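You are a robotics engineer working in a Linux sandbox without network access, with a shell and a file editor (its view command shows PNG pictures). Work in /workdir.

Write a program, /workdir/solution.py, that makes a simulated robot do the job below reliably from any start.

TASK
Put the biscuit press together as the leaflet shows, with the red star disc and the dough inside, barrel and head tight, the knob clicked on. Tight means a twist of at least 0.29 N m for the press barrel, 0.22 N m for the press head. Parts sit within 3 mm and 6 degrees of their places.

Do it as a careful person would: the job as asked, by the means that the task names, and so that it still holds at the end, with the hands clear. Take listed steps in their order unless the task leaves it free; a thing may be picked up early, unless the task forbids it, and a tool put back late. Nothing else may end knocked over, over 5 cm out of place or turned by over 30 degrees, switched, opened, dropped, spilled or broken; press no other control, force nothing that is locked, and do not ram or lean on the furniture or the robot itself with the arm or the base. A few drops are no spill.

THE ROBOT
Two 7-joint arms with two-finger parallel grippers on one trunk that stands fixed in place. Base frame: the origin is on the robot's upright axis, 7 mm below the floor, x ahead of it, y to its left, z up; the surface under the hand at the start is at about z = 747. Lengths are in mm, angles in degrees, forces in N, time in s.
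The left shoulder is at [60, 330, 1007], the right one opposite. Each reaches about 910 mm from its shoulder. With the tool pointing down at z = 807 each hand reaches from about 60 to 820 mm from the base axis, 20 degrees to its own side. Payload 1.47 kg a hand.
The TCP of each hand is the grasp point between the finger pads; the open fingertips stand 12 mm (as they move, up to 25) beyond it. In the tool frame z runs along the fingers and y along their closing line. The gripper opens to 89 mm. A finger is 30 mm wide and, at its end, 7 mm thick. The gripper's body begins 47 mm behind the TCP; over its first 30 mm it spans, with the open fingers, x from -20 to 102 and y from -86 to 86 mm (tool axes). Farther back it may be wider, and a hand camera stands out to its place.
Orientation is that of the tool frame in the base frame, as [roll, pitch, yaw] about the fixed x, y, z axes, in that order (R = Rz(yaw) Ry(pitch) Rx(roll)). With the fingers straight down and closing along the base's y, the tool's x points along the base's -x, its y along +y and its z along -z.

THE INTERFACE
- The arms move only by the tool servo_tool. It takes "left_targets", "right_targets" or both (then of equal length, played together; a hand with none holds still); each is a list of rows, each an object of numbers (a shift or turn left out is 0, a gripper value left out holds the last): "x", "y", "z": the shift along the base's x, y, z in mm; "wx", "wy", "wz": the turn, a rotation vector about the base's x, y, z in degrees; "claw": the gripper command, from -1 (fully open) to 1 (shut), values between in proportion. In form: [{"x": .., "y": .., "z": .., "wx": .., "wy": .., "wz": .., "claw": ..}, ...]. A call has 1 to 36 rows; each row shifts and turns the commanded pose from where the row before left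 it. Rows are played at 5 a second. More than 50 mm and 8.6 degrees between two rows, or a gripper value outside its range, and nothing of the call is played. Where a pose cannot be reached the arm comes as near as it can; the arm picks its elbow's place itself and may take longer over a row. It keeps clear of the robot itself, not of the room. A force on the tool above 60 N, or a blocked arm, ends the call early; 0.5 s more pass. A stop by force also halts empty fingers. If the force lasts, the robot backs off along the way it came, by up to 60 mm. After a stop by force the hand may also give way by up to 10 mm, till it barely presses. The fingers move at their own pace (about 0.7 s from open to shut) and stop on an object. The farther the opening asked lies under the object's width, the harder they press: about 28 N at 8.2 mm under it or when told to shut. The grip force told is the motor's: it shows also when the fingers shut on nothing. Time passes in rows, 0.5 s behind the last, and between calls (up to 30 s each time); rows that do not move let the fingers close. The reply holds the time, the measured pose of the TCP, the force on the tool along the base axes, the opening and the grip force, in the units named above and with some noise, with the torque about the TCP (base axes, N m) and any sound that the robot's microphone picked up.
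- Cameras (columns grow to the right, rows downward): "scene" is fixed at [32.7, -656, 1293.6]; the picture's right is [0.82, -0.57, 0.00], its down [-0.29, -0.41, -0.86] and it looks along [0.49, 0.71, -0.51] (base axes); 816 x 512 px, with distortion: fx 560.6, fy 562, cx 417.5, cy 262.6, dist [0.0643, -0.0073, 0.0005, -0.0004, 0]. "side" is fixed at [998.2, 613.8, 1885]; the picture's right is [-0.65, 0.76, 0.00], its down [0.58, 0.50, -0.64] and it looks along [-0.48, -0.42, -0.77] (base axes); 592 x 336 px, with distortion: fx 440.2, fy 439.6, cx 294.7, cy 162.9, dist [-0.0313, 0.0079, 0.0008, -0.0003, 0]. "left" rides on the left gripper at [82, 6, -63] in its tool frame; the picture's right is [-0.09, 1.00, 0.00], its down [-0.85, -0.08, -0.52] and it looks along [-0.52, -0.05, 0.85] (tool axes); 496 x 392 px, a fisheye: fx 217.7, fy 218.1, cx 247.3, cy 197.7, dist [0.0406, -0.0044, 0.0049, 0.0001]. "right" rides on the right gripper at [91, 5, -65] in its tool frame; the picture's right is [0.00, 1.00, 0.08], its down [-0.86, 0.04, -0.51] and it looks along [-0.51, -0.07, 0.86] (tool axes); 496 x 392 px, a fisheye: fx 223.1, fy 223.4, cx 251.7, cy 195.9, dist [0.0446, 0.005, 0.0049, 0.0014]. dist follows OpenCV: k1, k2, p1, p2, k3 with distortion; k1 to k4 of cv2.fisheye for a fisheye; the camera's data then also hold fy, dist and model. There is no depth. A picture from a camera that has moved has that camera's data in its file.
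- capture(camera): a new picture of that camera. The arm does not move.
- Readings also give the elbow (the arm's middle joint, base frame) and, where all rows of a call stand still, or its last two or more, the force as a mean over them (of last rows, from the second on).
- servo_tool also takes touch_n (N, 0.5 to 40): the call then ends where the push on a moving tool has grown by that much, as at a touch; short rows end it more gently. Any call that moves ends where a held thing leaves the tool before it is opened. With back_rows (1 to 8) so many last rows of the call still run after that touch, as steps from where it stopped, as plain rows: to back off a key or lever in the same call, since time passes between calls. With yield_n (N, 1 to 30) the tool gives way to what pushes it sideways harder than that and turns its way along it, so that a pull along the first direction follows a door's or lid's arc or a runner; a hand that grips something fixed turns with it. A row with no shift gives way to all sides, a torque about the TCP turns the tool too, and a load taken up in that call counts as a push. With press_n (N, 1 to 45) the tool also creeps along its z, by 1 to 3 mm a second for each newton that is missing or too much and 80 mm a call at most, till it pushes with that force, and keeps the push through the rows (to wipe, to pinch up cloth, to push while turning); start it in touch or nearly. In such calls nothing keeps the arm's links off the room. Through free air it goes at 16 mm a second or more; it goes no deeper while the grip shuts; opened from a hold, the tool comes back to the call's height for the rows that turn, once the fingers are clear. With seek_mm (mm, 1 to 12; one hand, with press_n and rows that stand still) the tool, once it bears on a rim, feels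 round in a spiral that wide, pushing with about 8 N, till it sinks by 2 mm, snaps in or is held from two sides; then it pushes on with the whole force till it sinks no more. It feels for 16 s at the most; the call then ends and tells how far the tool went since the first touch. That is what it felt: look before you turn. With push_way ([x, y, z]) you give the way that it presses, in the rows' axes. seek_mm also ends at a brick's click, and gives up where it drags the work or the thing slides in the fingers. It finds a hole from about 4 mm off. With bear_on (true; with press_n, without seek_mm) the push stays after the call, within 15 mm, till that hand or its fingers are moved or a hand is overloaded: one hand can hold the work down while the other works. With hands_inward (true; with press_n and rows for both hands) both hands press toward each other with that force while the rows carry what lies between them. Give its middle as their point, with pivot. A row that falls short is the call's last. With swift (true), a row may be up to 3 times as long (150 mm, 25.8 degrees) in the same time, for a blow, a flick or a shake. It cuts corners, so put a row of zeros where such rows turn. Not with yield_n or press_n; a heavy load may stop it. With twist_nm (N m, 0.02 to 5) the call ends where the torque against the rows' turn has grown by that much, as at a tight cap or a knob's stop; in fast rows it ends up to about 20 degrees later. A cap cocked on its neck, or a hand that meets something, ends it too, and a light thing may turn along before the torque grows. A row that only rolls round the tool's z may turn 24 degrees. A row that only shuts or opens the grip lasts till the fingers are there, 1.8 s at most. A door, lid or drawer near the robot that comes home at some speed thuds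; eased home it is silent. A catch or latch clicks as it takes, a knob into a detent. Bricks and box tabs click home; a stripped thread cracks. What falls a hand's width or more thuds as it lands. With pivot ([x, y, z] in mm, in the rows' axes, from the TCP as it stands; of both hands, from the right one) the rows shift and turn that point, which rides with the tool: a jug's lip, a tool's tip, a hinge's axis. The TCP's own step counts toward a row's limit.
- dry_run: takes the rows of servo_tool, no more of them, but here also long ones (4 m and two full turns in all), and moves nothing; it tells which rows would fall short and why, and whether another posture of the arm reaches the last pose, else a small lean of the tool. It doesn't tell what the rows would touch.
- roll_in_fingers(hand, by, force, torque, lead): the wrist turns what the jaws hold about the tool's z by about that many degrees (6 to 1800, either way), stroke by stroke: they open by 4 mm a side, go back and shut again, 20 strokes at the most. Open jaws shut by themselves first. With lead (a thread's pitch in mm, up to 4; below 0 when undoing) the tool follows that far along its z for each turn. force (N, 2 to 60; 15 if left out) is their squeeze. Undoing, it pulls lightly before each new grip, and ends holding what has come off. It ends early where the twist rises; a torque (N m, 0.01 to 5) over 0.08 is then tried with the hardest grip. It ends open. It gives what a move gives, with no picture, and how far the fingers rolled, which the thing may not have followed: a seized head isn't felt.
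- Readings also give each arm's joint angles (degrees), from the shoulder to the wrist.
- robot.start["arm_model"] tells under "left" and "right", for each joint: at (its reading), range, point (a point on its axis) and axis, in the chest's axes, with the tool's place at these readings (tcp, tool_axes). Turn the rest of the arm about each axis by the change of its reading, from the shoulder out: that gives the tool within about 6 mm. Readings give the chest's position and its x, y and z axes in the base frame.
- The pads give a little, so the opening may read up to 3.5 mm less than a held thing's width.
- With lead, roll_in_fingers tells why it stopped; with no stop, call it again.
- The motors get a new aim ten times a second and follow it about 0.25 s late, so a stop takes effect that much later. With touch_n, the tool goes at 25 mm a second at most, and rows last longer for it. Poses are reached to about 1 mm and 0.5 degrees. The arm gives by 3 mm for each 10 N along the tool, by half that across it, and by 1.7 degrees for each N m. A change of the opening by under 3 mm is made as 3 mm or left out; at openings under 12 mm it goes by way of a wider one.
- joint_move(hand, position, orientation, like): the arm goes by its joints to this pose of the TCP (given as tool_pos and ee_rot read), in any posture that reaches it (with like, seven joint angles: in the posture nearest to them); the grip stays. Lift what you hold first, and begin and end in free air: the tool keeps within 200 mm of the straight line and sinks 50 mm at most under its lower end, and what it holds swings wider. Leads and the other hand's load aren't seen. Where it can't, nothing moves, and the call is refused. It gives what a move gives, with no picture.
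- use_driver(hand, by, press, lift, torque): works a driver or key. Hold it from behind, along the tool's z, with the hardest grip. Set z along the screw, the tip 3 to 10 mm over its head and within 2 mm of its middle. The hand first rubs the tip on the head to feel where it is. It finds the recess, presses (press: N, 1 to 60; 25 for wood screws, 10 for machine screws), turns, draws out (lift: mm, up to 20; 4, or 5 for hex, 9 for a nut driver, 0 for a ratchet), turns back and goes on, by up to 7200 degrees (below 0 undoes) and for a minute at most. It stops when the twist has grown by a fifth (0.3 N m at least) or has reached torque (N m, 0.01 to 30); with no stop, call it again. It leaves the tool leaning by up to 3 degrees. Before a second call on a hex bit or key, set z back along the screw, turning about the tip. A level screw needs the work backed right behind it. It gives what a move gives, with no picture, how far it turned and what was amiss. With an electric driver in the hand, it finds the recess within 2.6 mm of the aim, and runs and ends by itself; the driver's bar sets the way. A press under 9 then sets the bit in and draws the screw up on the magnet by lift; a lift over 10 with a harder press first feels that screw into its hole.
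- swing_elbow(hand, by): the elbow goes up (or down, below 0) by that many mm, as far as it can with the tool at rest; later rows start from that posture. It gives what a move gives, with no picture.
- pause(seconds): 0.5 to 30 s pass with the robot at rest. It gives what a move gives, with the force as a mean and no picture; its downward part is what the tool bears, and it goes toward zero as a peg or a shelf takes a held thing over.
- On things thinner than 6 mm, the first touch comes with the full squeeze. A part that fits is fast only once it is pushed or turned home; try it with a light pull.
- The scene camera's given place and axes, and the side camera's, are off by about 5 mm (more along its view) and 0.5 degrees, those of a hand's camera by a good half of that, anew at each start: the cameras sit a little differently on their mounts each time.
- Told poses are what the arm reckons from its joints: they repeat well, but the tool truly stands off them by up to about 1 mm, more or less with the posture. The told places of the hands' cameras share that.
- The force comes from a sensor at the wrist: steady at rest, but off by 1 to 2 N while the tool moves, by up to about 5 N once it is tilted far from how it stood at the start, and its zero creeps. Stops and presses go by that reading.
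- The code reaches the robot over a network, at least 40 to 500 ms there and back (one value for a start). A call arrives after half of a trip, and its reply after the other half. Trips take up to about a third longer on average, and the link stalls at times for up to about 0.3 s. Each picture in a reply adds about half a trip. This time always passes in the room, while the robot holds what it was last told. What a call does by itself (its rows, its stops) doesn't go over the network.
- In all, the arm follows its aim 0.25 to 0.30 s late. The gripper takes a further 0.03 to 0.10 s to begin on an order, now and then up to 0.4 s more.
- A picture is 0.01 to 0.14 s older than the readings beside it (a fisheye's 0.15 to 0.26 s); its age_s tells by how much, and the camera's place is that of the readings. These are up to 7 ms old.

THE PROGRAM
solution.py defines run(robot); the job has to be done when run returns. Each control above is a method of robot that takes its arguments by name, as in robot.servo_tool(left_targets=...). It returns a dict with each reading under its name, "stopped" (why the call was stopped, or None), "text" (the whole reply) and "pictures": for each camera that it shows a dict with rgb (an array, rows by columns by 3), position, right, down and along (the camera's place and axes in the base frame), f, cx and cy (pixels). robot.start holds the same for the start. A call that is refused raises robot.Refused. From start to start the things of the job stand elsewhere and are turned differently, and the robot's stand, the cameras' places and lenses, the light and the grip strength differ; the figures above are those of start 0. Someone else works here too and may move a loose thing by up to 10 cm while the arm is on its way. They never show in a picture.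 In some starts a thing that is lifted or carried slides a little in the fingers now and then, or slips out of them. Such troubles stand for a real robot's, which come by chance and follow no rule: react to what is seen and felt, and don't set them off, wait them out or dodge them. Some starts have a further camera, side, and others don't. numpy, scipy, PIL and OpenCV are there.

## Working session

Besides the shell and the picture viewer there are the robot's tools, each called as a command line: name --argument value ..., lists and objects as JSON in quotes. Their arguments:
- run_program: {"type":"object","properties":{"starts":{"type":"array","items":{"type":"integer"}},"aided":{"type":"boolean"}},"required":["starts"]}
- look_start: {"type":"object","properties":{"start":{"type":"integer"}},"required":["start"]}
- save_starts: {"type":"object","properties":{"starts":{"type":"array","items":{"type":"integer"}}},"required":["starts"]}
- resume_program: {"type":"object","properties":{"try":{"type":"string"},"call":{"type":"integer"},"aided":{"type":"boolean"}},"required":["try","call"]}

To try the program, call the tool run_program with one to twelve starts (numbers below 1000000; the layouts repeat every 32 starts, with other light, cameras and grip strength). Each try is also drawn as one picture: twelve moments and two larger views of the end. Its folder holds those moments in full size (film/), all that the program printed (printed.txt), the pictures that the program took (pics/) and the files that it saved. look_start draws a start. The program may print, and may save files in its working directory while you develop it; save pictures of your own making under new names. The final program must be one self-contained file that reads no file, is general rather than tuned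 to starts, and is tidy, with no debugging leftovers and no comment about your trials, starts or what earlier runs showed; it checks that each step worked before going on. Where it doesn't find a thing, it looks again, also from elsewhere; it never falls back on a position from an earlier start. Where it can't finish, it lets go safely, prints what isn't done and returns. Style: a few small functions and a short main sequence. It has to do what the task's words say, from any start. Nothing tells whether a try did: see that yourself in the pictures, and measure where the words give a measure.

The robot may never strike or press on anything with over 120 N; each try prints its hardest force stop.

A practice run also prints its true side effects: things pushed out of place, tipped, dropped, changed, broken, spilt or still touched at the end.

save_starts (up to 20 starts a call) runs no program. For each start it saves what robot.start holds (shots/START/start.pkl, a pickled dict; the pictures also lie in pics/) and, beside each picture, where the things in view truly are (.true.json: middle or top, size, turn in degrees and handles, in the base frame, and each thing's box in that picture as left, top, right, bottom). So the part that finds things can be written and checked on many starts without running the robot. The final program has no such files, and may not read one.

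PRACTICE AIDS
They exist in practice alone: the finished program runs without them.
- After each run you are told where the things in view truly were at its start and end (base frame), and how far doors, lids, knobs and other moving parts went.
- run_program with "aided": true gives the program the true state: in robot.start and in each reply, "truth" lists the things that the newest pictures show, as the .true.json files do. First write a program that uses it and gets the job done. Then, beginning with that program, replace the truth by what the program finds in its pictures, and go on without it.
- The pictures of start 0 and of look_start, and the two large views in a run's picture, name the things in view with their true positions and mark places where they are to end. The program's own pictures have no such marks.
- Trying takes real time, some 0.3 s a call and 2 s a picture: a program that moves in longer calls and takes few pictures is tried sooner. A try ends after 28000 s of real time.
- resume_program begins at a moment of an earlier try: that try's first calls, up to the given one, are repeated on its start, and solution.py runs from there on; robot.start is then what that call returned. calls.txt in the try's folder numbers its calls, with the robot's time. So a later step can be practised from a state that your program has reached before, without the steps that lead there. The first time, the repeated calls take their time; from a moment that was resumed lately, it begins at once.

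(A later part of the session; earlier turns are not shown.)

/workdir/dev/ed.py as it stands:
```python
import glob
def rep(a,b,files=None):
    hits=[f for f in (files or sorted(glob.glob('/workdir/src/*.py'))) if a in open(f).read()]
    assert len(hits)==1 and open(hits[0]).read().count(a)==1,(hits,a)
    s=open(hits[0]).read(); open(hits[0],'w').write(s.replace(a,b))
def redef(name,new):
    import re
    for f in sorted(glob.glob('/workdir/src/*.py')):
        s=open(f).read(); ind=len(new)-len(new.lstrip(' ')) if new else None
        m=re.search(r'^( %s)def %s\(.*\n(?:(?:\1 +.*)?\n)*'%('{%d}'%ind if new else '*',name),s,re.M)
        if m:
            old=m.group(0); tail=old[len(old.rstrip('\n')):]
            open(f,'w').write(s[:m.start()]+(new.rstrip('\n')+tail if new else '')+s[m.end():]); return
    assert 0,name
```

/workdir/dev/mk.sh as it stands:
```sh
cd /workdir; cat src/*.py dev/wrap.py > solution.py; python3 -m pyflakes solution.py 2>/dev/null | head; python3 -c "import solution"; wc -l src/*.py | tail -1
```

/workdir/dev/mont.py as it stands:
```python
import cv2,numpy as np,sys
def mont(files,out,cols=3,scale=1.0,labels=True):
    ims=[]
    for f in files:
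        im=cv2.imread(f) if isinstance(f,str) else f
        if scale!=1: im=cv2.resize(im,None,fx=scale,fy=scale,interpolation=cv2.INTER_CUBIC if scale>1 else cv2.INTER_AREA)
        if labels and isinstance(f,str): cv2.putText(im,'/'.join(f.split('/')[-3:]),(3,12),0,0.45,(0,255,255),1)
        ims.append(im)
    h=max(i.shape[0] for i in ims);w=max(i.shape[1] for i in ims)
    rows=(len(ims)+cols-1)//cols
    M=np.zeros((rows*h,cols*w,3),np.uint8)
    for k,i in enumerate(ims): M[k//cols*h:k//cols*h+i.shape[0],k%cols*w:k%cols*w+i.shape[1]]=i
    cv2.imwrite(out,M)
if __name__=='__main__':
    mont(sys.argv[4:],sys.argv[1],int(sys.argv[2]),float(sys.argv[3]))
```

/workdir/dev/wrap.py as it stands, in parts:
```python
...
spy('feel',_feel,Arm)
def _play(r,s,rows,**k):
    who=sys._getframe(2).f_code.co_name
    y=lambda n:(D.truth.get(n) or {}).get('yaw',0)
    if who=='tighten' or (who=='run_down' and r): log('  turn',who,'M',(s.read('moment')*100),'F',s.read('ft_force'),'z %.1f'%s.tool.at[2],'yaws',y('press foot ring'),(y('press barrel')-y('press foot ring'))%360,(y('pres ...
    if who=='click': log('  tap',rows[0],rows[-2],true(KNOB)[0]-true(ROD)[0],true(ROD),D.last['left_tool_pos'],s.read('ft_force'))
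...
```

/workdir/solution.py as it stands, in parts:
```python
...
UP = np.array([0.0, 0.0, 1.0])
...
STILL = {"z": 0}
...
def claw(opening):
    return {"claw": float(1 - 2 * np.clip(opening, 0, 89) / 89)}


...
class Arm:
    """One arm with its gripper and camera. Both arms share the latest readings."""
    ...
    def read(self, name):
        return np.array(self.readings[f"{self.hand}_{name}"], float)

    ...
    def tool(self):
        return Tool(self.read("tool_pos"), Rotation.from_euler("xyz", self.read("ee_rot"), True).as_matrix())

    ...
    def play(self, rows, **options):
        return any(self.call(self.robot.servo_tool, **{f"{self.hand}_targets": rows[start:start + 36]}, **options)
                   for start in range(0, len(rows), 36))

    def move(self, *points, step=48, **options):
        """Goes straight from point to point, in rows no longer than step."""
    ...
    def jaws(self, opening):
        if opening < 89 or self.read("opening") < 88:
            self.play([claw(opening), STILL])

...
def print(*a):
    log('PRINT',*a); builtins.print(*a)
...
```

```bash
cd /workdir && for r in 031_start48 034_start12 034_start32; do echo == $r; awk '/see check_hold plunger/{f=1} f' runs/$r/log.txt | grep -v "choose\|turn \|press \|see pick\|grip True" | cut -c1-170; done
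```

```text
== 031_start48
 406 700   see check_hold plunger s 0.95 oc 0.00 d [-0.2 -0.5  0.9] err [-0.7 -0.7  0.7] tilt 0/0
 408 708   feel True  short [0.4 0.6 6.7] held err [-0.2 -0.1 -0.3] 0
 417 720   see is_seated rod s 0.36 oc 0.19 d [-0.2  0.8  0.6] err [-1.   0.5 -1.4] tilt 0/0
 420 725      servo right [657.9, -266.4, 974.3] F [-0.3, 0.1, 0.4]  {'right hand out of reach, approached as far as the arm can': 'row 3 (row 3: the arm is stretched; sh
 425 732      servo right [662.3, -342.3, 996.3] F [-1.0, 0.3, 0.2]  {'right hand out of reach, approached as far as the arm can': 'row 3 (row 3: the arm is stretched; sh
 429 736      servo right [662.2, -341.1, 993.8] F [-0.4, 0.3, 0.5]  {'right hand out of reach, approached as far as the arm can': 'row 1 (row 1: the arm is stretched; sh
 434 746   feel False  short [ 0.8 -0.  -0.1]
 437 751      servo right [651.5, -266.8, 865.7] F [-0.6, 0.2, 0.0] row 5 (right hand): the held thing left the tool 
 437 751 PRINT the head: it slipped from the fingers
 446 763   UNSEEN is_seated head s 0.05 oc 0.00 d [0. 0. 0.] err [-163.7  256.2  112.9] tilt 0/0
 462 787   SEARCH head 4 0.95 [ 667.  -317.1  753.5] [-1.  -0.1 -2.5] tilt 7/0
 462 787 PRINT set the head on: it was not in its place
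 477 816   feel False  short [-0.2  0.1 -0.3]
 489 834   see check_hold head s 0.91 oc 0.00 d [-1.1  0.5 -1. ] err [-0.9 -0.  -0.4] tilt 0/0
 491 842   feel True  short [-0.1 -0.3  5.9] held err [ 0.3 -0.6  0.8] 0
 500 853   see is_seated head s 0.81 oc 0.00 d [-0.3  0.2 -0.7] err [-0.5 -0.3 -0.8] tilt 0/0
 515 880   feel False  short [ 0.7 -0.2 -0.2]
 529 903   feel False  short [-0.1  0.5 -0. ]
 564 970      servo right [505.1, -59.7, 881.0] F [-0.2, 0.3, 0.1] row 6 (right hand): the torque grew by the amount asked 
 593 1018   see is_seated head s 0.83 oc 0.00 d [ 0.  -0.5  1. ] err [-0.8  0.3 -1.1] tilt 0/0
 593 1018 PRINT The head took a twist of 0.38 N m.
 608 1042   feel False  short [0.6 0.1 0.5]
 619 1058   see check_hold collar s 1.02 oc 0.00 d [-0.7  0.8 -0.6] err [-1.3 -0.3 -1. ] tilt 0/0
 621 1065   feel True  short [0.4 0.1 7.1] held err [ 0.  -0.4 -0.5] 0
 630 1076   see is_seated collar s 0.65 oc 0.00 d [ 0.  -0.4  1.7] err [-0.8 -0.5 -0.9] tilt 0/0
 643 1097   feel False  short [ 0.2 -0.1 -0.3]
 651 1113   feel False  short [ 0.4 -0.8 -0.2]
 670 1144   feel False  short [-0.   0.4 -0.2]
 681 1160   see check_hold knob s 0.61 oc 0.00 d [-0.3 -1.3  1.8] err [-0.8 -1.4 -0.5] tilt 6/8
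 684 1166   feel True  short [ 0.5  0.8 16.9] held err [-0.1 -2.2  0.2] 2
 687 1170   feel True  short [-0.5  0.  17.1] held err [-0.  -2.3  0.4] 2
 689 1174   feel True  short [ 1.   0.  17.1] held err [ 1.  -2.3  0.4] 2
 691 1177   feel True  short [ 0.2 -0.2 16.9] held err [ 0.4 -2.2  0.2] 2
 693 1180   feel True  short [-0.2  0.3 16.9] held err [ 0.5 -1.7  0.2] 2
 695 1183   feel True  short [-0.4  0.2 16.8] held err [ 0.6 -1.1  0.1] 2
 697 1187   feel True  short [ 0.6 -0.6  9.2] held err [ 0.3 -2.2 -0.5] 2
 708 1201   see is_seated knob s 0.84 oc 0.00 d [-0.2 -1.3  1.3] err [-0.5 -1.4 -1.4] tilt 5/0
 711 1207   feel True  short [ 0.2 -0.1 32.3]
 712 1210      servo right [504.3, -58.9, 996.6] F [-3.2, -0.8, 17.7]  {'heard': 'snap'}
 712 1210   tap {'z': 9.5} {'z': -50} [ 0.   0.  15.8] (array([505. , -60. , 942.2]), 0) [502.8, -50.6, 906.6] [-3.2 -0.8 17.7]
 727 1232   feel False  short [ 0.2  0.1 -0.5]
 729 1236   feel True  short [ 0.  -0.1 -7.3]
 732 1243   feel True  short [ 0.6 -0.2 10.3]
 745 1262   see is_seated knob s 0.87 oc 0.00 d [-0.3 -0.4  0.2] err [-0.9 -0.9 -1.6] tilt 4/0
 747 1268 END real 1600
== 034_start12
 460 776   see check_hold plunger s 0.88 oc 0.00 d [ 0.1 -0.6  2.8] err [-0.  -0.6  2.7] tilt 0/0
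 462 784   feel True  short [ 0.2 -0.   5.4] held err [ 0.  -0.1  0.2] 0
 471 796   see is_seated rod s 0.29 oc 0.01 d [-0.2 -0.2  0.3] err [-0.3 -1.2  0.1] tilt 0/0
 486 820   feel False  short [ 0.6 -0.4 -0.2]
 497 837   see check_hold head s 0.81 oc 0.00 d [-0.   0.   1.4] err [0.3 0.5 0.7] tilt 0/0
 499 844   feel True  short [1.  0.5 9.1] held err [ 0.5  0.1 -1.2] 0
 508 855   see is_seated head s 0.51 oc 0.00 d [ 0.  -0.5  1.3] err [ 0.1 -1.   1.1] tilt 0/0
 523 882   feel False  short [-0.4 -0.7 -0.1]
 537 903   feel False  short [-0.3  0.7 -0.5]
 584 989      servo right [508.6, -68.1, 867.1] F [-0.2, 0.4, 0.0] row 6 (right hand): the torque grew by the amount asked 
 612 1034   see is_seated head s 0.47 oc 0.00 d [-0.2  0.2  0.3] err [ 0.2  0.1 -0.9] tilt 0/0
 612 1034 PRINT The head took a twist of 0.39 N m.
 627 1058   feel False  short [0.  0.3 0.6]
 638 1072   see check_hold collar s 0.80 oc 0.00 d [0.2 1.1 0.5] err [ 0.5  0.9 -0.2] tilt 0/0
 640 1079   feel True  short [0.7 0.5 5.4] held err [ 0.2  0.2 -0.7] 0
 649 1090   see is_seated collar s 0.48 oc 0.00 d [ 0.  -0.3  3.4] err [-0.  -0.2  2.3] tilt 0/0
 662 1110   feel False  short [ 0.6 -0.  -0.1]
 670 1126   feel False  short [ 0.   0.4 -0.1]
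 690 1158   feel False  short [1.  0.1 0.3]
 701 1174   see check_hold knob s 0.77 oc 0.00 d [-0.5  0.2  0.1] err [-0.1  0.2  0.6] tilt 0/0
 703 1178   feel True  short [ 0.2 -0.1 15.1] held err [ 0.2 -0.7  0. ] 0
 705 1182   feel True  short [0.2 0.  5.9] held err [ 0.3 -0.1 -0.2] 0
 714 1193   see is_seated knob s 0.74 oc 0.00 d [ 0.9 -1.   1. ] err [ 0.2  0.1 -0. ] tilt 0/0
 717 1199   feel True  short [-0.2  0.1 30.8]
 718 1201      servo right [509.3, -68.0, 981.7] F [-2.8, -1.8, 14.4]  {'heard': 'snap'}
 718 1201   tap {'z': 9.5} {'z': -50} [ 0.   1.  15.6] (array([510. , -70. , 928.4]), 1) [508.0, -58.9, 894.3] [-2.8 -1.8 14.4]
 734 1224   feel False  short [-0.1 -0.2 -0.3]
 736 1227   feel True  short [-0.2 -0.4 -7. ]
 739 1234   feel True  short [ 0.1 -0.2 11.3]
 753 1254   see is_seated knob s 0.82 oc 0.00 d [0.2 0.3 0.3] err [0.3 0.2 0.2] tilt 0/0
 756 1261 END real 1747
== 034_start32
 401 620   see check_hold plunger s 0.68 oc 0.01 d [-0.2 -0.4  1.2] err [-1.1  0.9  1.9] tilt 0/0
 403 627   feel True  short [-0.4 -0.1  6. ] held err [-0.5  1.2  0.9] 0
 412 637   see is_seated rod s 0.53 oc 0.17 d [-0.1  0.1  0.5] err [-0.8  1.3  0.4] tilt 0/0
 427 658   feel False  short [0.7 1.4 0.1]
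 439 673   see check_hold head s 0.89 oc 0.00 d [-0.2 -0.7  1.7] err [-0.7  0.3  2.5] tilt 0/0
 441 680   feel True  short [-0.1  0.2  5.8] held err [-0.7  1.3  0.6] 0
 451 690   see is_seated head s 0.77 oc 0.00 d [-0.2 -0.2  0.7] err [-1.   1.1  0.6] tilt 0/0
 466 714   feel False  short [-0.2 -0.1 -0.2]
 480 733   feel False  short [-0.1  0.2 -0.2]
 524 810      servo right [427.7, -2.2, 880.1] F [-0.7, 0.7, -0.5] row 3 (right hand): the torque grew by the amount asked 
 557 856   see is_seated head s 0.74 oc 0.00 d [-0.1 -0.1  1.7] err [-0.6  0.4  1.5] tilt 0/0
 557 856 PRINT The head took a twist of 0.48 N m.
 573 881   feel False  short [0.1 0.5 0.6]
 584 896   see check_hold collar s 1.08 oc 0.00 d [-1.1  0.7  1. ] err [-1.3  0.8  1.1] tilt 0/0
 586 902   feel True  short [0.5 0.2 6. ] held err [-0.8  0.6  0.2] 0
 595 912   see is_seated collar s 0.67 oc 0.00 d [0.2 0.6 1.2] err [-1.2  1.4  0.4] tilt 0/0
 608 929   feel False  short [-0.5  0.5 -0.9]
 616 943   feel False  short [0.3 0.5 0. ]
 635 970   feel False  short [-0.1  0.4 -0.2]
 649 988   see check_hold knob s 0.60 oc 0.00 d [-0.2 -0.6  0.6] err [-0.3  0.1  2. ] tilt 0/0
 651 991   feel True  short [ 0.2  0.8 15.7] held err [-0.6  0.8  1.3] 0
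 653 995   feel True  short [0.  0.1 6.2] held err [-0.6  0.5  1.8] 0
 663 1006   see is_seated knob s 0.84 oc 0.00 d [-0.4 -0.   0.7] err [-1.3  0.9  1.4] tilt 0/0
 666 1011   feel True  short [-0.1  0.8 29.8]
 667 1013      servo right [427.3, 0.2, 992.8] F [-3.3, -1.3, 11.5]  {'heard': 'snap'}
 667 1013   tap {'z': 9.5} {'z': -50} [ 1.   1.  16.2] (array([428. ,  -2. , 937.8]), 1) [426.7, 9.3, 905.9] [-3.3 -1.3 11.5]
 682 1032   feel False  short [0.2 0.3 0.4]
 684 1035   feel True  short [-0.2 -0.6 -7.2]
 687 1041   feel True  short [ 0.5 -0.1 13.6]
 700 1058   see is_seated knob s 0.90 oc 0.00 d [-0.6  0.3  1.8] err [-1.2  1.5  1.4] tilt 0/0
 702 1063 END real 1520
```

```bash
cd /workdir/dev && python3 -c "
from ed import *
rep('seat=159.5, entry=5,','seat=159.5, entry=3.5,')" && sed -i "s/^def _play(r,s,rows,\*\*k):/spy('hook_in',lambda r,*a:log('  hook depth %.1f'%r))\n&/" wrap.py && sh mk.sh
```

```text
 1353 total
```

run_program --starts '[35,36,46,49]' --aided true

```text
start 35: the program ran to its end; ended at 1263 s after 739 calls; force stops 0; side effects: none; picture: runs/037_start35/film.png
truly, at the start (base frame, mm): press foot ring middle [677.0, 10.0, 747.0], turned 2.0 degrees; star disc middle [517.0, 354.0, 764.0], turned -124.0 degrees; sealing ring middle [571.0, 278.0, 763.0], turned -111.0 degrees; dough log middle [572.0, 372.0, 775.0], turned 15.0 degrees; plunger middle [792.0, -180.0, 746.0], turned 73.0 degrees; stop collar middle [433.0, -298.0, 741.0], turned -68.0 degrees; press barrel middle [719.0, 429.0, 756.0], turned -41.0 degrees; press head middle [578.0, -294.0, 742.0], turned -42.0 degrees; plunger knob middle [512.0, -170.0, 762.0], turned -100.0 degrees; diamond disc middle [491.0, 299.0, 764.0],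 turned -111.0 degrees; plunger stand middle [576.0, -158.0, 746.0], turned -91.0 degrees; flower disc middle [534.0, 409.0, 764.0], turned -111.0 degrees; disc stand middle [594.0, 322.0, 749.0], turned -111.0 degrees
truly, at the end (base frame, mm): press foot ring middle [531.0, -20.0, 747.0], turned 0.0 degrees; star disc middle [530.0, -20.0, 747.0], turned -118.0 degrees; sealing ring middle [530.0, -20.0, 750.0], turned -113.0 degrees; dough log middle [531.0, -21.0, 773.0], turned 22.0 degrees; plunger middle [532.0, -20.0, 848.0], turned -110.0 degrees; stop collar middle [531.0, -20.0, 862.0], turned -69.0 degrees; press barrel middle [531.0, -20.0, 800.0], turned 110.0 degrees; press head middle [531.0, -20.0, 846.0], turned 5.0 degrees; plunger knob middle [532.0, -20.0, 900.0], turned -100.0 degrees; diamond disc middle [491.0, 299.0, 764.0], turned -111.0 degrees; flower disc middle [534.0, 409.0, 764.0], turned -111.0 degrees; disc stand middle [594.0, 322.0, 749.0], turned -111.0 degrees; plunger stand middle [576.0, -158.0, 746.0], turned -91.0 degrees
set the barrel on: its other end has to go down
set the barrel on: it was laid down to be taken by its top
The barrel took a twist of 0.50 N m.
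put the plunger in: it was laid down to be taken by its top
The head took a twist of 0.40 N m.
The press is put together.

start 36: the program ran to its end; ended at 1078 s after 711 calls; force stops 0; side effects: none; picture: runs/037_start36/film.png
truly, at the start (base frame, mm): press foot ring middle [463.0, 168.0, 759.0], turned -94.0 degrees; star disc middle [318.0, 374.0, 776.0], turned 64.0 degrees; sealing ring middle [406.0, 326.0, 774.0], turned -100.0 degrees; dough log middle [572.0, 278.0, 773.0], turned -72.0 degrees; plunger middle [545.0, -179.0, 813.0], turned -115.0 degrees; stop collar middle [547.0, -67.0, 754.0], turned 37.0 degrees; press barrel middle [361.0, 510.0, 776.0], turned 145.0 degrees; press head middle [322.0, -276.0, 764.0], turned 24.0 degrees; plunger knob middle [482.0, -161.0, 776.0], turned -92.0 degrees; diamond disc middle [323.0, 316.0, 776.0], turned -88.0 degrees; biscuit press leaflet middle [747.0, 47.0, 879.0], turned -92.0 degrees; disc stand middle [405.0, 377.0, 760.0], turned -88.0 degrees; flower disc middle [318.0, 430.0, 776.0], turned -88.0 degrees; plunger stand middle [469.0, -217.0, 759.0], turned -89.0 degrees
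truly, at the end (base frame, mm): press foot ring middle [440.0, -8.0, 759.0], turned -108.0 degrees; star disc middle [440.0, -9.0, 759.0], turned 35.0 degrees; sealing ring middle [441.0, -9.0, 762.0], turned -133.0 degrees; dough log middle [440.0, -9.0, 787.0], turned -75.0 degrees; plunger middle [440.0, -8.0, 865.0], turned -115.0 degrees; stop collar middle [440.0, -9.0, 880.0], turned 47.0 degrees; press barrel middle [440.0, -8.0, 815.0], turned 77.0 degrees; press head middle [440.0, -8.0, 864.0], turned -26.0 degrees; plunger knob middle [440.0, -8.0, 920.0], turned -92.0 degrees; flower disc middle [318.0, 430.0, 776.0], turned -88.0 degrees; diamond disc middle [323.0, 316.0, 776.0], turned -88.0 degrees; disc stand middle [405.0, 377.0, 760.0], turned -88.0 degrees; plunger stand middle [469.0, -217.0, 759.0], turned -89.0 degrees
set the barrel on: its other end has to go down
set the barrel on: it was laid down to be taken by its top
The barrel took a twist of 0.53 N m.
The head took a twist of 0.34 N m.
The press is put together.

start 46: the program ran to its end; ended at 1254 s after 680 calls; force stops 0; side effects: none; picture: runs/037_start46/film.png
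truly, at the start (base frame, mm): press foot ring middle [468.0, -63.0, 758.0], turned 126.0 degrees; star disc middle [315.0, 280.0, 776.0], turned 89.0 degrees; sealing ring middle [395.0, 235.0, 774.0], turned -64.0 degrees; dough log middle [478.0, 411.0, 771.0], turned -104.0 degrees; plunger middle [421.0, -226.0, 810.0], turned 132.0 degrees; stop collar middle [538.0, -244.0, 767.0], turned 104.0 degrees; press barrel middle [529.0, 232.0, 782.0], turned 89.0 degrees; press head middle [417.0, -319.0, 768.0], turned 76.0 degrees; plunger knob middle [268.0, -354.0, 758.0], turned -68.0 degrees; plunger stand middle [415.0, -265.0, 757.0], turned -104.0 degrees; diamond disc middle [317.0, 222.0, 776.0], turned -90.0 degrees; disc stand middle [405.0, 279.0, 760.0], turned -90.0 degrees; biscuit press leaflet middle [721.0, 73.0, 877.0], turned -91.0 degrees; flower disc middle [317.0, 336.0, 776.0], turned -90.0 degrees
truly, at the end (base frame, mm): press foot ring middle [473.0, -69.0, 758.0], turned 125.0 degrees; star disc middle [472.0, -70.0, 757.0], turned 90.0 degrees; sealing ring middle [472.0, -70.0, 761.0], turned -81.0 degrees; dough log middle [474.0, -70.0, 785.0], turned -105.0 degrees; plunger middle [473.0, -69.0, 862.0], turned 131.0 degrees; stop collar middle [473.0, -70.0, 876.0], turned 103.0 degrees; press barrel middle [473.0, -69.0, 813.0], turned 102.0 degrees; press head middle [473.0, -69.0, 860.0], turned 106.0 degrees; plunger knob middle [473.0, -69.0, 916.0], turned -39.0 degrees; flower disc middle [317.0, 336.0, 776.0], turned -90.0 degrees; disc stand middle [405.0, 279.0, 760.0], turned -90.0 degrees; diamond disc middle [317.0, 222.0, 776.0], turned -90.0 degrees; plunger stand middle [415.0, -265.0, 757.0], turned -104.0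 degrees
The barrel took a twist of 0.46 N m.
set the head on: it was not where it had been
The head took a twist of 0.45 N m.
The press is put together.

start 49: the program ran to its end; ended at 1190 s after 749 calls; force stops 0; side effects: press dough broken; picture: runs/037_start49/film.png
truly, at the start (base frame, mm): press foot ring middle [420.0, 63.0, 745.0], turned -116.0 degrees; star disc middle [391.0, 263.0, 762.0], turned -98.0 degrees; sealing ring middle [467.0, 211.0, 760.0], turned -104.0 degrees; dough log middle [567.0, 253.0, 774.0], turned -62.0 degrees; plunger middle [319.0, -222.0, 783.0], turned -77.0 degrees; stop collar middle [499.0, -363.0, 754.0], turned -32.0 degrees; press barrel middle [500.0, 342.0, 769.0], turned -158.0 degrees; press head middle [284.0, -367.0, 752.0], turned 140.0 degrees; plunger knob middle [421.0, -297.0, 761.0], turned -161.0 degrees; diamond disc middle [391.0, 205.0, 762.0], turned -93.0 degrees; disc stand middle [479.0, 258.0, 746.0], turned -93.0 degrees; flower disc middle [397.0, 320.0, 762.0], turned -93.0 degrees; plunger stand middle [425.0, -367.0, 744.0], turned -90.0 degrees; biscuit press leaflet middle [742.0, -58.0, 864.0], turned -95.0 degrees
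truly, at the end (base frame, mm): press foot ring middle [420.0, 61.0, 745.0], turned -112.0 degrees; star disc middle [421.0, 62.0, 744.0], turned -89.0 degrees; sealing ring middle [421.0, 62.0, 748.0], turned -87.0 degrees; dough log middle [419.0, 63.0, 773.0], turned -67.0 degrees; plunger middle [421.0, 60.0, 851.0], turned -77.0 degrees; stop collar middle [421.0, 60.0, 866.0], turned -34.0 degrees; press barrel middle [420.0, 61.0, 801.0], turned -38.0 degrees; press head middle [420.0, 61.0, 849.0], turned -54.0 degrees; plunger knob middle [421.0, 60.0, 907.0], turned -160.0 degrees; flower disc middle [397.0, 320.0, 762.0], turned -93.0 degrees; plunger stand middle [425.0, -367.0, 744.0], turned -90.0 degrees; diamond disc middle [391.0, 205.0, 762.0], turned -93.0 degrees; disc stand middle [479.0, 258.0, 746.0], turned -93.0 degrees
screw the barrel tight: the press was not where it had been
screw the barrel tight: the press was not where it had been
The barrel took a twist of 0.51 N m.
The head took a twist of 0.43 N m.
the collar: it slipped from the fingers
put the collar on: it was not in its place
The press is put together.
```

```bash
cd /workdir; awk '/hook depth/{f=1} f' runs/037_start49/log.txt | grep -v "choose\|turn " | cut -c1-175
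```

```text
 182 298   hook depth 2.1
 193 312   press is_seated 2 0.61 d [ 0.1 -4.1] err [-0.4 -0.8]
 193 312   see is_seated barrel s 1.07 oc 0.00 d [-0.2  0.7  2. ] err [-0.5 -0.1  1. ] tilt 0/0
 202 328   press steady 2 0.43 d [-0.1  1. ] err [-0.5  0.3]
 205 331   press steady 1 0.39 d [ 9.6 -4.1] err [ 9.1 -3.9]
 211 342 PRINT screw the barrel tight: the press was not where it had been
 220 355   press steady 2 0.44 d [-0. -0.] err [-0.5  0.2]
 223 359   press steady 1 0.39 d [ 7.7 -0.6] err [ 7.2 -0.4]
 230 372 PRINT screw the barrel tight: the press was not where it had been
 239 384   press steady 2 0.46 d [0.1 0.1] err [-0.4  0.3]
 242 388   press steady 1 0.36 d [ 0.4 -0.5] err [-0.  -0.2]
 243 392   feel False  short [-0.5  1.3  0.4]
 244 394   grip True 55.5 56.3 27.4
 252 403   press take_top 2 0.54 d [1.1 0.1] err [ 0.8 -1.5]
 255 406   press take_top 1 0.44 d [-0.2  0.4] err [-0.4 -1.1]
 257 411   feel False  short [-0.6  0.4  0.4]
 258 413   grip True 45.5 45.5 27.9
 304 496      servo right [420.3, 60.7, 861.7] F [-0.3, 0.9, 0.0] row 6 (right hand): the torque grew by the amount asked 
 308 501   grip True 45.5 45.1 27.5
 326 530   press is_seated 2 0.51 d [-1.1  1.3] err [-0.3 -0.2]
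 326 530   see is_seated barrel s 0.75 oc 0.42 d [-0.6  0.3  1.9] err [-0.9  0.1  1.8] tilt 2/0
 326 530 PRINT The barrel took a twist of 0.51 N m.
 337 548   see pick dough s 1.03 oc 0.00 d [ 0.5 -0.3 -0.6] err [-0.4 -1.8  0.7] tilt 0/0
 343 556   see pick dough s 1.04 oc 0.00 d [0.5 1.2 1.7] err [ 0.1 -0.6  2.4] tilt 0/0
 344 560   feel False  short [-0.2 -0.2 -0.7]
 345 562      servo left [566.4, 251.0, 807.6] F [-0.5, 0.1, -0.4] row 2 (left hand): the held thing left the tool 
 346 564      servo left [566.3, 251.1, 808.0] F [-0.2, 0.0, -0.5] row 2 (left hand): the held thing left the tool 
 346 564   grip True 35.4 30.4 4.8
 353 573   press hover 2 0.58 d [-0.3 -0.8] err [-0.7 -1. ]
 357 577   see check_hold dough s 0.98 oc 0.00 d [ 0.4  0.2 -0.6] err [-0.6 -0.9  1.6] tilt 0/0
 357 577   press hover 1 0.43 d [0.3 0.6] err [-0.4 -0.4]
 359 583   feel True  short [ 0.4 -0.6 77.6] held err [-1.3 -1.5  2. ] 0
 368 594   press is_seated 2 0.51 d [-1.4 -0.3] err [-2.  -1.3]
 368 594   colour dough oc 0.02 [  5.  18. -24.] err [-1.  -3.3 -0.6] 0
 371 604   feel False  short [-0.5  0.6 -1. ]
 382 621   see pick plunger s 1.07 oc 0.00 d [-0.8  1.3 -0.9] err [-0.1  0.5  0. ] tilt 0/0
 388 629   see pick plunger s 1.02 oc 0.00 d [-0.1 -0.2  0. ] err [-0.2  0.3  0. ] tilt 0/0
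 389 633   feel False  short [-0.   0.  -0.7]
 390 634   grip True 8.7 8.8 28.3
 397 644   press hover 2 0.36 d [ 2.1 -0.3] err [ 0.1 -1.6]
 400 647   see check_hold plunger s 0.97 oc 0.00 d [-0.4 -0.7  2.7] err [-0.1 -0.3  3.2] tilt 0/0
 400 647   press hover 1 0.24 d [-0.5  0.4] err [-0.4 -1.1]
 402 654   feel True  short [0.1 0.4 5.2] held err [ 0.2 -0.1  0.1] 0
 411 665   press is_seated 2 0.37 d [-0.2  0.4] err [-0.1 -1.2] rod [ 0. -1.] 0
 411 665   see is_seated rod s 0.25 oc 0.18 d [-0.5 -0.2  2.7] err [-0.6 -0.4  2.7] tilt 0/0
 419 677   see pick head s 0.94 oc 0.00 d [-0.4 -0.2  0.2] err [-0.1  0.2  0.2] tilt 28/28
 425 684   see pick head s 0.87 oc 0.00 d [-0.3 -0.3 -0.1] err [-0.4 -0.1  0.1] tilt 28/28
 426 689   feel False  short [ 0.4 -0.  -0.4]
 427 691   grip True 55.5 54.8 27.6
 436 704   press hover 2 0.46 d [-0.3  1.4] err [-0.4  0.2] rod [ 0. -1.] 0
 440 709   see check_hold head s 1.11 oc 0.00 d [-1.4  1.   0.4] err [-1.8  1.8  0.7] tilt 0/1
 440 709   press hover 1 0.42 d [ 0.4 -1.2] err [-0.1 -1. ] rod [ 0. -1.] 0
 442 716   feel True  short [-0.3  0.2  6.1] held err [ 0.2  0.3 -0.1] 0
 453 729   press is_seated 2 0.37 d [ 0.5 -0.6] err [ 0.  -0.3] rod [ 1. -1.] 0
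 453 729   see is_seated head s 0.74 oc 0.00 d [ 0.1 -0.3  1.6] err [ 0.2 -0.7  1.4] tilt 0/0
 466 750   press steady 2 0.27 d [ 0.2 -0.2] err [ 0.2 -0.6] rod [ 1. -1.] 0
 469 754   press steady 1 0.28 d [0.  0.1] err [ 0.2 -0.5] rod [ 1. -1.] 0
 470 758   feel False  short [ 0.6 -0.2 -0.5]
 471 760   grip True 55.5 55.7 27.9
 479 771   press take_top 2 0.33 d [ 0.  -0.8] err [ 0.2 -1.4] rod [ 0. -1.] 0
 482 774   press take_top 1 0.31 d [-0.5 -0.2] err [-0.3 -1.5] rod [ 0. -1.] 0
 484 779   feel False  short [ 0.2  0.4 -0.7]
 485 780   grip True 55.5 54.8 28.0
 531 862      servo right [420.6, 60.5, 865.3] F [-0.5, 1.0, 0.1] row 4 (right hand): the torque grew by the amount asked 
 535 868   grip True 55.5 54.8 27.7
 561 908   press is_seated 2 0.35 d [-0.9  1.4] err [-0.7  0. ] rod [ 0. -1.] 0
 561 908   see is_seated head s 0.77 oc 0.00 d [-0.  -0.4  1.5] err [-0.7 -0.3  1.3] tilt 0/0
 561 908 PRINT The head took a twist of 0.43 N m.
 570 921   see pick collar s 1.04 oc 0.00 d [-0.6  0.5  0.7] err [-1.   0.1  2. ] tilt 0/0
 577 931   see pick collar s 1.05 oc 0.18 d [-0.4  0.2 -0.5] err [-1.4  0.3  1.5] tilt 0/0
 578 935   feel False  short [-0.1 -0.2 -0.5]
 579 936   grip True 21.2 20.9 27.8
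 581 941      servo right [418.6, -114.9, 907.9] F [-0.1, 0.5, 0.5] row 12 (right hand): the held thing left the tool {'heard': 'thud'}
 581 941 PRINT the collar: it slipped from the fingers
 590 952   press is_seated 2 0.32 d [0.3 0.1] err [-0.4  0.1] rod [ 0. -1.] 0
 590 952   UNSEEN is_seated collar s -0.06 oc 0.00 d [0. 0. 0.] err [-15.4 220.1 126.5] tilt 0/0
 606 972   SEARCH collar 4 1.00 [ 434.4 -159.3  739.7] [-0.6 -0.3  0.7] tilt 2/0
 606 972 PRINT put the collar on: it was not in its place
 614 984   see pick collar s 1.00 oc 0.00 d [-0.3  0.7  0.6] err [-0.9  0.3  1.3] tilt 0/0
 621 996   see pick collar s 1.03 oc 0.02 d [-0.1 -0.6 -0.6] err [-1.  -0.3  0.7] tilt 0/0
 622 1000   feel False  short [-0.2  0.5  0.4]
 623 1002   grip True 21.2 20.9 27.9
 630 1011   press hover 2 0.38 d [0.  0.1] err [-0.4  0.2] rod [ 0. -1.] 0
 633 1015   see check_hold collar s 0.94 oc 0.00 d [-1.4  0.1 -1. ] err [-1.1  0.   0.4] tilt 0/0
 633 1015   press hover 1 0.34 d [-0.2  0.1] err [-0.6  0.4] rod [ 0. -1.] 0
 635 1021   feel True  short [-0.2  0.4  7.2] held err [0.5 0.6 1.6] 0
 644 1032   press is_seated 2 0.35 d [-0.4  0.4] err [-0.7  0.6] rod [0. 0.] 0
 644 1032   see is_seated collar s 0.70 oc 0.00 d [-0.4 -0.3  0.7] err [-0.2  0.3  0.1] tilt 0/0
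 652 1042   press take_top 2 0.37 d [ 0.4 -1.8] err [-0.3 -1.1] rod [0. 0.] 0
 655 1046   press take_top 1 0.31 d [-0.9 -0. ] err [-1.2 -1.2] rod [0. 0.] 0
 657 1051   feel False  short [-0.1  0.  -0.2]
 658 1052   grip True 8.7 8.8 27.6
 665 1066   feel False  short [ 0.8  0.4 -0.1]
 666 1067   grip True 8.7 8.4 28.0
 677 1082   see pick knob s 0.79 oc 0.00 d [-0.1  1.1 -0.6] err [-0.9  0.   0.2] tilt 0/0
 684 1092   see pick knob s 0.82 oc 0.00 d [-0.4 -0.3  0.9] err [-1.2 -0.2  1.1] tilt 0/0
 685 1096   feel False  short [ 0.2 -0.2  0.4]
 686 1098   grip True 38.4 38.7 27.7
 694 1109   press hover 2 0.27 d [0.7 0.4] err [ 0.4 -0.7] rod [1. 0.] 0
 698 1114   see check_hold knob s 0.68 oc 0.05 d [-0.5  0.1  0.5] err [-0.6  0.2  1.3] tilt 0/0
 698 1114   press hover 1 0.20 d [-0.5  0. ] err [-0.1 -0.7] rod [1. 0.] 0
 700 1118   feel True  short [0.5 0.4 5.4] held err [-0.  -0.3  0.1] 0
 709 1128   press is_seated 2 0.32 d [-0.2  0.3] err [ 0.1 -0.5] rod [1. 0.] 0
 709 1128   see is_seated knob s 0.89 oc 0.00 d [-0.2 -0.1  0.9] err [-1.  -0.6  0.6] tilt 0/0
 712 1134   feel True  short [-0.2  0.7 29.7]
 713 1136      servo right [420.3, 61.8, 978.8] F [-2.2, -0.7, 12.1]  {'heard': 'snap'}
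 713 1136   tap {'z': 9.5} {'z': -50} [ 1.   0.  15.4] (array([421. ,  62. , 924.6]), 1) [419.0, 71.1, 892.6] [-2.2 -0.7 12.1]
 724 1149   press take_top 2 0.33 d [ 1.3 -0.4] err [ 1.4 -0.9] rod [1. 0.] 0
 727 1153   press take_top 1 0.27 d [0.6 0.2] err [ 2.  -0.7] rod [1. 0.] 0
 729 1158   feel False  short [-0.7 -0.3 -0.6]
 730 1159   grip True 38.4 38.7 28.1
 731 1160   feel True  short [ 0.1  0.  -7.7]
 734 1167   feel True  short [ 0.2  0.2 14. ]
 747 1185   press is_seated 2 0.35 d [-1.4  1. ] err [-0.  0.] rod [ 1. -1.] 0
 747 1185   see is_seated knob s 0.80 oc 0.00 d [-0.1 -0.5  1.2] err [-1.1  0.5  0.9] tilt 0/0
 747 1185 PRINT The press is put together.
 749 1190 END real 1752
```

```bash
cd /workdir && for r in runs/0{29,3}*; do [ -f $r/log.txt ] && awk -v r=$r '/see pick dough/{f=1} /see pick plunger/{f=0} f&&/grip|left the|colour|feel|PRINT/{print substr(r,6),$0}' $r/log.txt | cut -c1-150; done; sed -n '343,349p' runs/037_start49/calls.txt | cut -c1-200
cat > dev/b2.py <<'E'

np.set_printoptions(precision=1,suppress=True,linewidth=250)
def log(*a):
    with open('log.txt','a') as f: print(*a,file=f)
def run(robot):
    rd=dict(robot.start); arm=Arm.__new__(Arm); arm.robot=robot; arm.hand='left'; arm.readings=rd; arm.part=None
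    log(rd['text'][:1500])
    for i in range(3):
        arm.play([STILL]*2); log(rd['stopped'],arm.read('opening'),arm.read('gripper_force'),[t for t in rd['truth'] if t['name']=='dough log'])
E
cat src/*.py dev/b2.py > solution.py
```

```text
029_start12  303 515   feel False  short [ 0.3 -0.5 -0.2]
029_start12  304 517   grip True 34.3 31.6 2.0
029_start12  319 538   feel True  short [  0.1  -0.2 102.7] held err [ -2.9 -10.5  -4.4] 12
029_start12  321 544   feel True  short [ 0.  -0.1 70.8] held err [ -3.4 -10.4  -4.3] 9
029_start12  331 557   colour dough oc 0.16 [ 2.  4. 13.] err [-5.9 -9.6 -0. ] 0
029_start35  393 667   feel False  short [ 0.1 -0.1 -0.4]
029_start35  394 668   grip True 33.6 30.8 2.0
029_start35  409 692   feel True  short [ 0.2 -0.3 69.1] held err [-1.2 -4.8 -2.3] 5
029_start35  420 706   colour dough oc 0.16 [-4.  9.  3.] err [-1.5 -3.6  0.7] 0
029_start35  432 726 PRINT fitting the plunger: there was no room to take it; trying again
029_start35  438 735 PRINT fitting the plunger: there was no room to take it; trying again
029_start35  444 744 PRINT fitting the plunger: there was no room to take it; trying again
029_start35  450 752 PRINT fitting the plunger: there was no room to take it; trying again
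029_start35  456 761 PRINT fitting the plunger: there was no room to take it; trying again
029_start35  462 770 PRINT fitting the plunger: there was no room to take it; trying again
031_start12  360 612   feel False  short [ 0.4 -0.1  0.5]
031_start12  361 613   grip True 34.3 31.2 2.0
031_start12  374 636   feel True  short [ 0.4 -0.  74.5] held err [ 0.1 -0.4  2.4] 0
031_start12  383 648   colour dough oc 0.00 [ 9. 20.  2.] err [ 2.5 -0.1 -0.1] 0
031_start32  355 544   feel False  short [ 0.4  0.1 -0.1]
031_start32  356 546   grip True 34.6 30.4 19.9
031_start32  357 547      servo left [319.1, 345.7, 796.8] F [0.2, -0.1, 0.4] row 2 (left hand): the held thing left the tool 
031_start32  357 547 PRINT the dough: it slipped from the fingers
031_start32  366 562   colour dough oc 0.41 [  62.   16. -151.] err [ 129.  -337.3   23.6] 90
031_start32  382 581 PRINT put the dough in: it was not in its place
031_start32  397 605   feel False  short [0.2 0.8 0.4]
031_start32  399 607   grip True 34.6 28.8 3.8
031_start32  415 632   feel True  short [ -0.3   0.1 110. ] held err [2.1 8.2 0.6] 167
031_start32  418 636   feel True  short [  0.6   0.2 109.6] held err [2.4 8.5 0.1] 167
031_start32  421 640   feel True  short [ -0.1  -0.3 108.5] held err [2.2 8.1 0.1] 166
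031_start32  424 644   feel True  short [  0.2  -0.1 108.1] held err [ 2.9  8.3 -0.3] 164
031_start32  426 647   feel True  short [ -0.4   0.2 108.1] held err [ 2.5  8.3 -1.3] 160
031_start32  428 650   feel True  short [  0.4   0.2 107.8] held err [ 3.1  9.  -2.6] 150
031_start32  430 653   feel True  short [ -0.4   0.1 107.7] held err [ 2.8  9.9 -3.7] 145
031_start32  432 656   feel True  short [ -0.2  -0.3 106.4] held err [ 2.8  9.3 -4. ] 143
031_start32  434 659   feel True  short [  0.8   0.3 104.8] held err [ 3.  10.3 -4.6] 140
031_start32  436 662   feel True  short [  0.8  -0.  104.9] held err [ 2.7  9.7 -5.5] 126
031_start32  438 666   feel True  short [ -0.9   0.3 104.8] held err [ 2.6 10.2 -6.6] 112
031_start32  440 670   feel True  short [-0.5  0.1 92. ] held err [ 3.3 10.7 -9.4] 83
031_start32  451 683   colour dough oc 0.00 [ 16.  28. -20.] err [  1.9   7.1 -91.4] 59
031_start48  339 588 PRINT put the dough in: it was not where it had been
031_start48  354 614   feel False  short [-0.7 -0.2 -0.5]
031_start48  355 616   grip True 35.0 32.0 2.0
031_start48  368 640   feel True  short [ 0.6 -0.3 77.8] held err [ 0.6 -0.6 59.1] 3
031_start48  377 652   colour dough oc 0.00 [ 14.  35. -59.] err [ 0.3 -1.  -1.8] 0
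034_start12  403 684   feel False  short [ 0.1 -0.4 -0.1]
034_start12  404 686   grip True 34.3 31.2 1.6
034_start12  416 707   feel True  short [ 0.5  0.4 75.7] held err [-0.1 -0.  41.3] 0
034_start12  425 718   colour dough oc 0.00 [ 9. 20.  1.] err [ 0.9 -0.7 -0.4] 0
034_start12  428 729   feel False  short [ 0.4 -0.3 -1.8]
034_start32  342 530   feel False  short [ 0.3 -0.4  0.5]
034_start32  343 532   grip True 34.6 31.7 2.7
034_start32  357 555   feel True  short [ 0.   0.2 93.4] held err [0.8 0.8 2.3] 180
034_start32  368 570   colour dough oc 0.00 [ 15.  27. -31.] err [-1.1 -0.1 -0. ] 180
034_start32  371 579   feel False  short [-0.1 -0.1 -1.1]
037_start35  367 644   feel False  short [ 0.3 -0.2 -0.2]
037_start35  368 646   grip True 33.6 30.8 1.8
037_start35  382 669   feel True  short [ 0.2  0.3 73.1] held err [-0.6  0.4 67.4] 3
037_start35  391 680   colour dough oc 0.00 [  6.  31. -24.] err [0.3 1.6 0.3] 0
037_start35  394 691   feel False  short [-0.2 -0.3 -0.9]
037_start36  364 572   feel False  short [ 0.4 -0.1  0.3]
037_start36  365 574   grip True 35.0 31.7 2.0
037_start36  378 593   feel True  short [ 0.3 -0.5 76.7] held err [-0.4  0.3  0.8] 0
037_start36  388 604   colour dough oc 0.00 [ 12.  31. -21.] err [-1.5  0.3 -0.9] 0
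037_start36  391 613   feel False  short [ 0.3 -0.1 -1.1]
037_start46  305 583   feel False  short [0.5 0.4 0.4]
037_start46  306 586      servo left [479.6, 411.9, 806.4] F [0.2, 0.0, 1.7] row 2 (left hand): the held thing left the tool 
037_start46  306 586   grip True 34.3 31.6 2.5
037_start46  318 609   feel True  short [ 0.5 -0.2 74.9] held err [-0.5  0.8  2.3] 0
037_start46  327 622   colour dough oc 0.00 [ 13.  27. -28.] err [-2.1  0.3 -0.5] 0
037_start46  330 633   feel False  short [-0.   0.2 -1.1]
037_start49  344 560   feel False  short [-0.2 -0.2 -0.7]
037_start49  345 562      servo left [566.4, 251.0, 807.6] F [-0.5, 0.1, -0.4] row 2 (left hand): the held thing left the tool 
037_start49  346 564      servo left [566.3, 251.1, 808.0] F [-0.2, 0.0, -0.5] row 2 (left hand): the held thing left the tool 
037_start49  346 564   grip True 35.4 30.4 4.8
037_start49  359 583   feel True  short [ 0.4 -0.6 77.6] held err [-1.3 -1.5  2. ] 0
037_start49  368 594   colour dough oc 0.02 [  5.  18. -24.] err [-1.  -3.3 -0.6] 0
037_start49  371 604   feel False  short [-0.5  0.6 -1. ]
343 556.0 s capture
344 560.0 s servo_tool
345 561.8 s servo_tool
346 563.6 s servo_tool
347 565.1 s servo_tool
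348 568.2 s servo_tool
349 569.6 s pause
```

resume_program --try "037_start49" --call 346 --aided true

```text
start 49: the program ran to its end; ended at 567 s after 3 calls; force stops 0; side effects: press dough broken; press dough is still touched; picture: runs/038_start49/film.png
truly, at the start (base frame, mm): press foot ring middle [420.0, 63.0, 745.0], turned -116.0 degrees; star disc middle [391.0, 263.0, 762.0], turned -98.0 degrees; sealing ring middle [467.0, 211.0, 760.0], turned -104.0 degrees; dough log middle [567.0, 253.0, 774.0], turned -62.0 degrees; plunger middle [319.0, -222.0, 783.0], turned -77.0 degrees; stop collar middle [499.0, -363.0, 754.0], turned -32.0 degrees; press barrel middle [500.0, 342.0, 769.0], turned -158.0 degrees; press head middle [284.0, -367.0, 752.0], turned 140.0 degrees; plunger knob middle [421.0, -297.0, 761.0], turned -161.0 degrees; diamond disc middle [391.0, 205.0, 762.0], turned -93.0 degrees; disc stand middle [479.0, 258.0, 746.0], turned -93.0 degrees; flower disc middle [397.0, 320.0, 762.0], turned -93.0 degrees; plunger stand middle [425.0, -367.0, 744.0], turned -90.0 degrees; biscuit press leaflet middle [742.0, -58.0, 864.0], turned -95.0 degrees
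truly, at the end (base frame, mm): press foot ring middle [420.0, 61.0, 745.0], turned -111.0 degrees; star disc middle [421.0, 62.0, 744.0], turned -89.0 degrees; sealing ring middle [420.0, 61.0, 748.0], turned -86.0 degrees; dough log middle [567.0, 253.0, 774.0], turned -63.0 degrees; plunger middle [319.0, -222.0, 783.0], turned -77.0 degrees; stop collar middle [499.0, -363.0, 754.0], turned -32.0 degrees; press barrel middle [420.0, 61.0, 801.0], turned -35.0 degrees; press head middle [284.0, -367.0, 752.0], turned 140.0 degrees; plunger knob middle [421.0, -297.0, 761.0], turned -161.0 degrees; disc stand middle [479.0, 258.0, 746.0], turned -93.0 degrees; diamond disc middle [391.0, 205.0, 762.0], turned -93.0 degrees; flower disc middle [397.0, 320.0, 762.0], turned -93.0 degrees; plunger stand middle [425.0, -367.0, 744.0], turned -90.0 degrees; biscuit press leaflet middle [742.0, -58.0, 864.0], turned -95.0 degrees
```

```bash
cd /workdir && cut -c1-400 runs/038*/log.txt | grep -v "^right\|^chest"
```

```text
time_s: 563.6
left_tool_pos: [566.3, 251.2, 808.0]
left_ee_rot: [179.8, -0.2, 75.1]
left_ft_force: [-0.2, 0.0, -0.5]
left_mean force: [-0.42, 0.06, -0.24]
left_moment: [0.0, -0.05, -0.01]
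left_opening: 30.4
left_gripper_force: 4.9
left_joint angles: [8.2, 20.7, 0.8, 118.4, -0.7, 40.6, 84.5]
left_elbow: [211.0, 307.9, 1263.0]
left joints allow a turn about the tool's z of: [300.0, -130.0]
stopped in row 2 (left hand): the held thing left the tool; the commanded pose is now the measured one
None 29.7 2.4 [{'name': 'dough log', 'centre': [567.0, 253.0, 774.0], 'size': [35.0, 35.0, 54.0], 'yaw': -63.0, 'tilt': 0, 'foot_top_z': [747.0, 800.0]}]
None 29.7 2.7 [{'name': 'dough log', 'centre': [567.0, 253.0, 774.0], 'size': [35.0, 35.0, 54.0], 'yaw': -63.0, 'tilt': 0, 'foot_top_z': [747.0, 800.0]}]
None 29.7 2.4 [{'name': 'dough log', 'centre': [567.0, 253.0, 774.0], 'size': [35.0, 35.0, 54.0], 'yaw': -63.0, 'tilt': 0, 'foot_top_z': [747.0, 800.0]}]
```

```bash
cd /workdir; grep -l "broken" runs/0{29,3}*/*.txt; cat > dev/b2.py <<'E'

np.set_printoptions(precision=1,suppress=True,linewidth=250)
def log(*a):
    with open('log.txt','a') as f: print(*a,file=f)
def run(robot):
    rd=dict(robot.start); arm=Arm.__new__(Arm); arm.robot=robot; arm.hand='left'; arm.readings=rd; arm.part=None
    def say(n): log(n,(rd['stopped'] or '')[:50],arm.read('opening'),arm.read('gripper_force'),arm.read('ft_force'),[(t['centre'],t['tilt']) for t in rd['truth'] if t['name']=='dough log'])
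    arm.jaws(31.9); say('31.9')
    for i in range(5):
        arm.play([STILL]); say('still')
    arm.move(arm.tool.at+UP*45,step=15); say('up')
    for i in range(3):
        arm.play([STILL]*10); say('still')
E
cat src/*.py dev/b2.py > solution.py
```

```text
(no output)
```

resume_program --try "037_start49" --call 344 --aided true

```text
start 49: the program ran to its end; ended at 576 s after 10 calls; force stops 0; side effects: none; picture: runs/039_start49/film.png
truly, at the start (base frame, mm): press foot ring middle [420.0, 63.0, 745.0], turned -116.0 degrees; star disc middle [391.0, 263.0, 762.0], turned -98.0 degrees; sealing ring middle [467.0, 211.0, 760.0], turned -104.0 degrees; dough log middle [567.0, 253.0, 774.0], turned -62.0 degrees; plunger middle [319.0, -222.0, 783.0], turned -77.0 degrees; stop collar middle [499.0, -363.0, 754.0], turned -32.0 degrees; press barrel middle [500.0, 342.0, 769.0], turned -158.0 degrees; press head middle [284.0, -367.0, 752.0], turned 140.0 degrees; plunger knob middle [421.0, -297.0, 761.0], turned -161.0 degrees; diamond disc middle [391.0, 205.0, 762.0], turned -93.0 degrees; disc stand middle [479.0, 258.0, 746.0], turned -93.0 degrees; flower disc middle [397.0, 320.0, 762.0], turned -93.0 degrees; plunger stand middle [425.0, -367.0, 744.0], turned -90.0 degrees; biscuit press leaflet middle [742.0, -58.0, 864.0], turned -95.0 degrees
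truly, at the end (base frame, mm): press foot ring middle [420.0, 61.0, 745.0], turned -111.0 degrees; star disc middle [421.0, 62.0, 744.0], turned -89.0 degrees; sealing ring middle [420.0, 61.0, 748.0], turned -86.0 degrees; dough log middle [685.0, 202.0, 748.0], turned -127.0 degrees; plunger middle [319.0, -222.0, 783.0], turned -77.0 degrees; stop collar middle [499.0, -363.0, 754.0], turned -32.0 degrees; press barrel middle [420.0, 61.0, 801.0], turned -35.0 degrees; press head middle [284.0, -367.0, 752.0], turned 140.0 degrees; plunger knob middle [421.0, -297.0, 761.0], turned -161.0 degrees; disc stand middle [479.0, 258.0, 746.0], turned -93.0 degrees; diamond disc middle [391.0, 205.0, 762.0], turned -93.0 degrees; flower disc middle [397.0, 320.0, 762.0], turned -93.0 degrees; plunger stand middle [425.0, -367.0, 744.0], turned -90.0 degrees; biscuit press leaflet middle [742.0, -58.0, 864.0], turned -95.0 degrees
```

```bash
cd /workdir && cut -c1-400 runs/039*/log.txt
```

```text
31.9 stopped in row 2 (left hand): the held thing left  34.1 0.0 [-0.5  0.1 -0.4] [([567.0, 253.0, 774.0], 0)]
still  31.7 2.1 [-0.5  0.2 -0.3] [([567.0, 253.0, 774.0], 0)]
still  31.7 1.7 [-0.2  0.  -0.1] [([567.0, 253.0, 774.0], 0)]
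still  31.7 1.3 [-0.4  0.1 -0.2] [([567.0, 253.0, 774.0], 0)]
still  31.7 2.5 [-0.2  0.  -0.1] [([567.0, 253.0, 774.0], 0)]
still  31.7 1.6 [-0.1  0.   0.1] [([567.0, 253.0, 774.0], 0)]
up  30.8 0.0 [ 0.4 -0.1 -0.5] [([629.0, 229.0, 764.0], 153)]
still  30.8 0.1 [ 0.3 -0.1 -0.3] [([685.0, 202.0, 748.0], 90)]
still  30.8 0.0 [ 0.1  0.1 -0.2] [([685.0, 202.0, 748.0], 90)]
still  30.8 0.2 [ 0.2  0.  -0.5] [([685.0, 202.0, 748.0], 90)]
```

```bash
cd /workdir && python3 dev/mont.py v/s.png 4 0.55 $(ls runs/039_start49/film/* | head -8); cat > dev/b2.py <<'E'

np.set_printoptions(precision=1,suppress=True,linewidth=250)
def log(*a):
    with open('log.txt','a') as f: print(*a,file=f)
def run(robot):
    rd=dict(robot.start); arm=Arm.__new__(Arm); arm.robot=robot; arm.hand='left'; arm.readings=rd; arm.part=None
    def say(n): log(n,rd['time_s'],(rd['stopped'] or '')[30:50],arm.read('opening'),arm.read('gripper_force'),arm.read('ft_force'),[(t['centre']-arm.tool.at,t['tilt']) for t in rd['truth'] if t['name']=='dough log'])
    for o in (31.9,28.8):
        arm.play([claw(o)]); say(o)
        for i in range(3):
            arm.play([STILL]); say('still')
    arm.move(arm.tool.at+UP*45,step=15); say('up')
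    for i in range(3):
        arm.play([{'x':35},{'x':-35},{'z':35},{'z':-35},{'y':35},{'y':-35},STILL]); say('shake')
E
cat src/*.py dev/b2.py > solution.py
```

```text
(no output)
```

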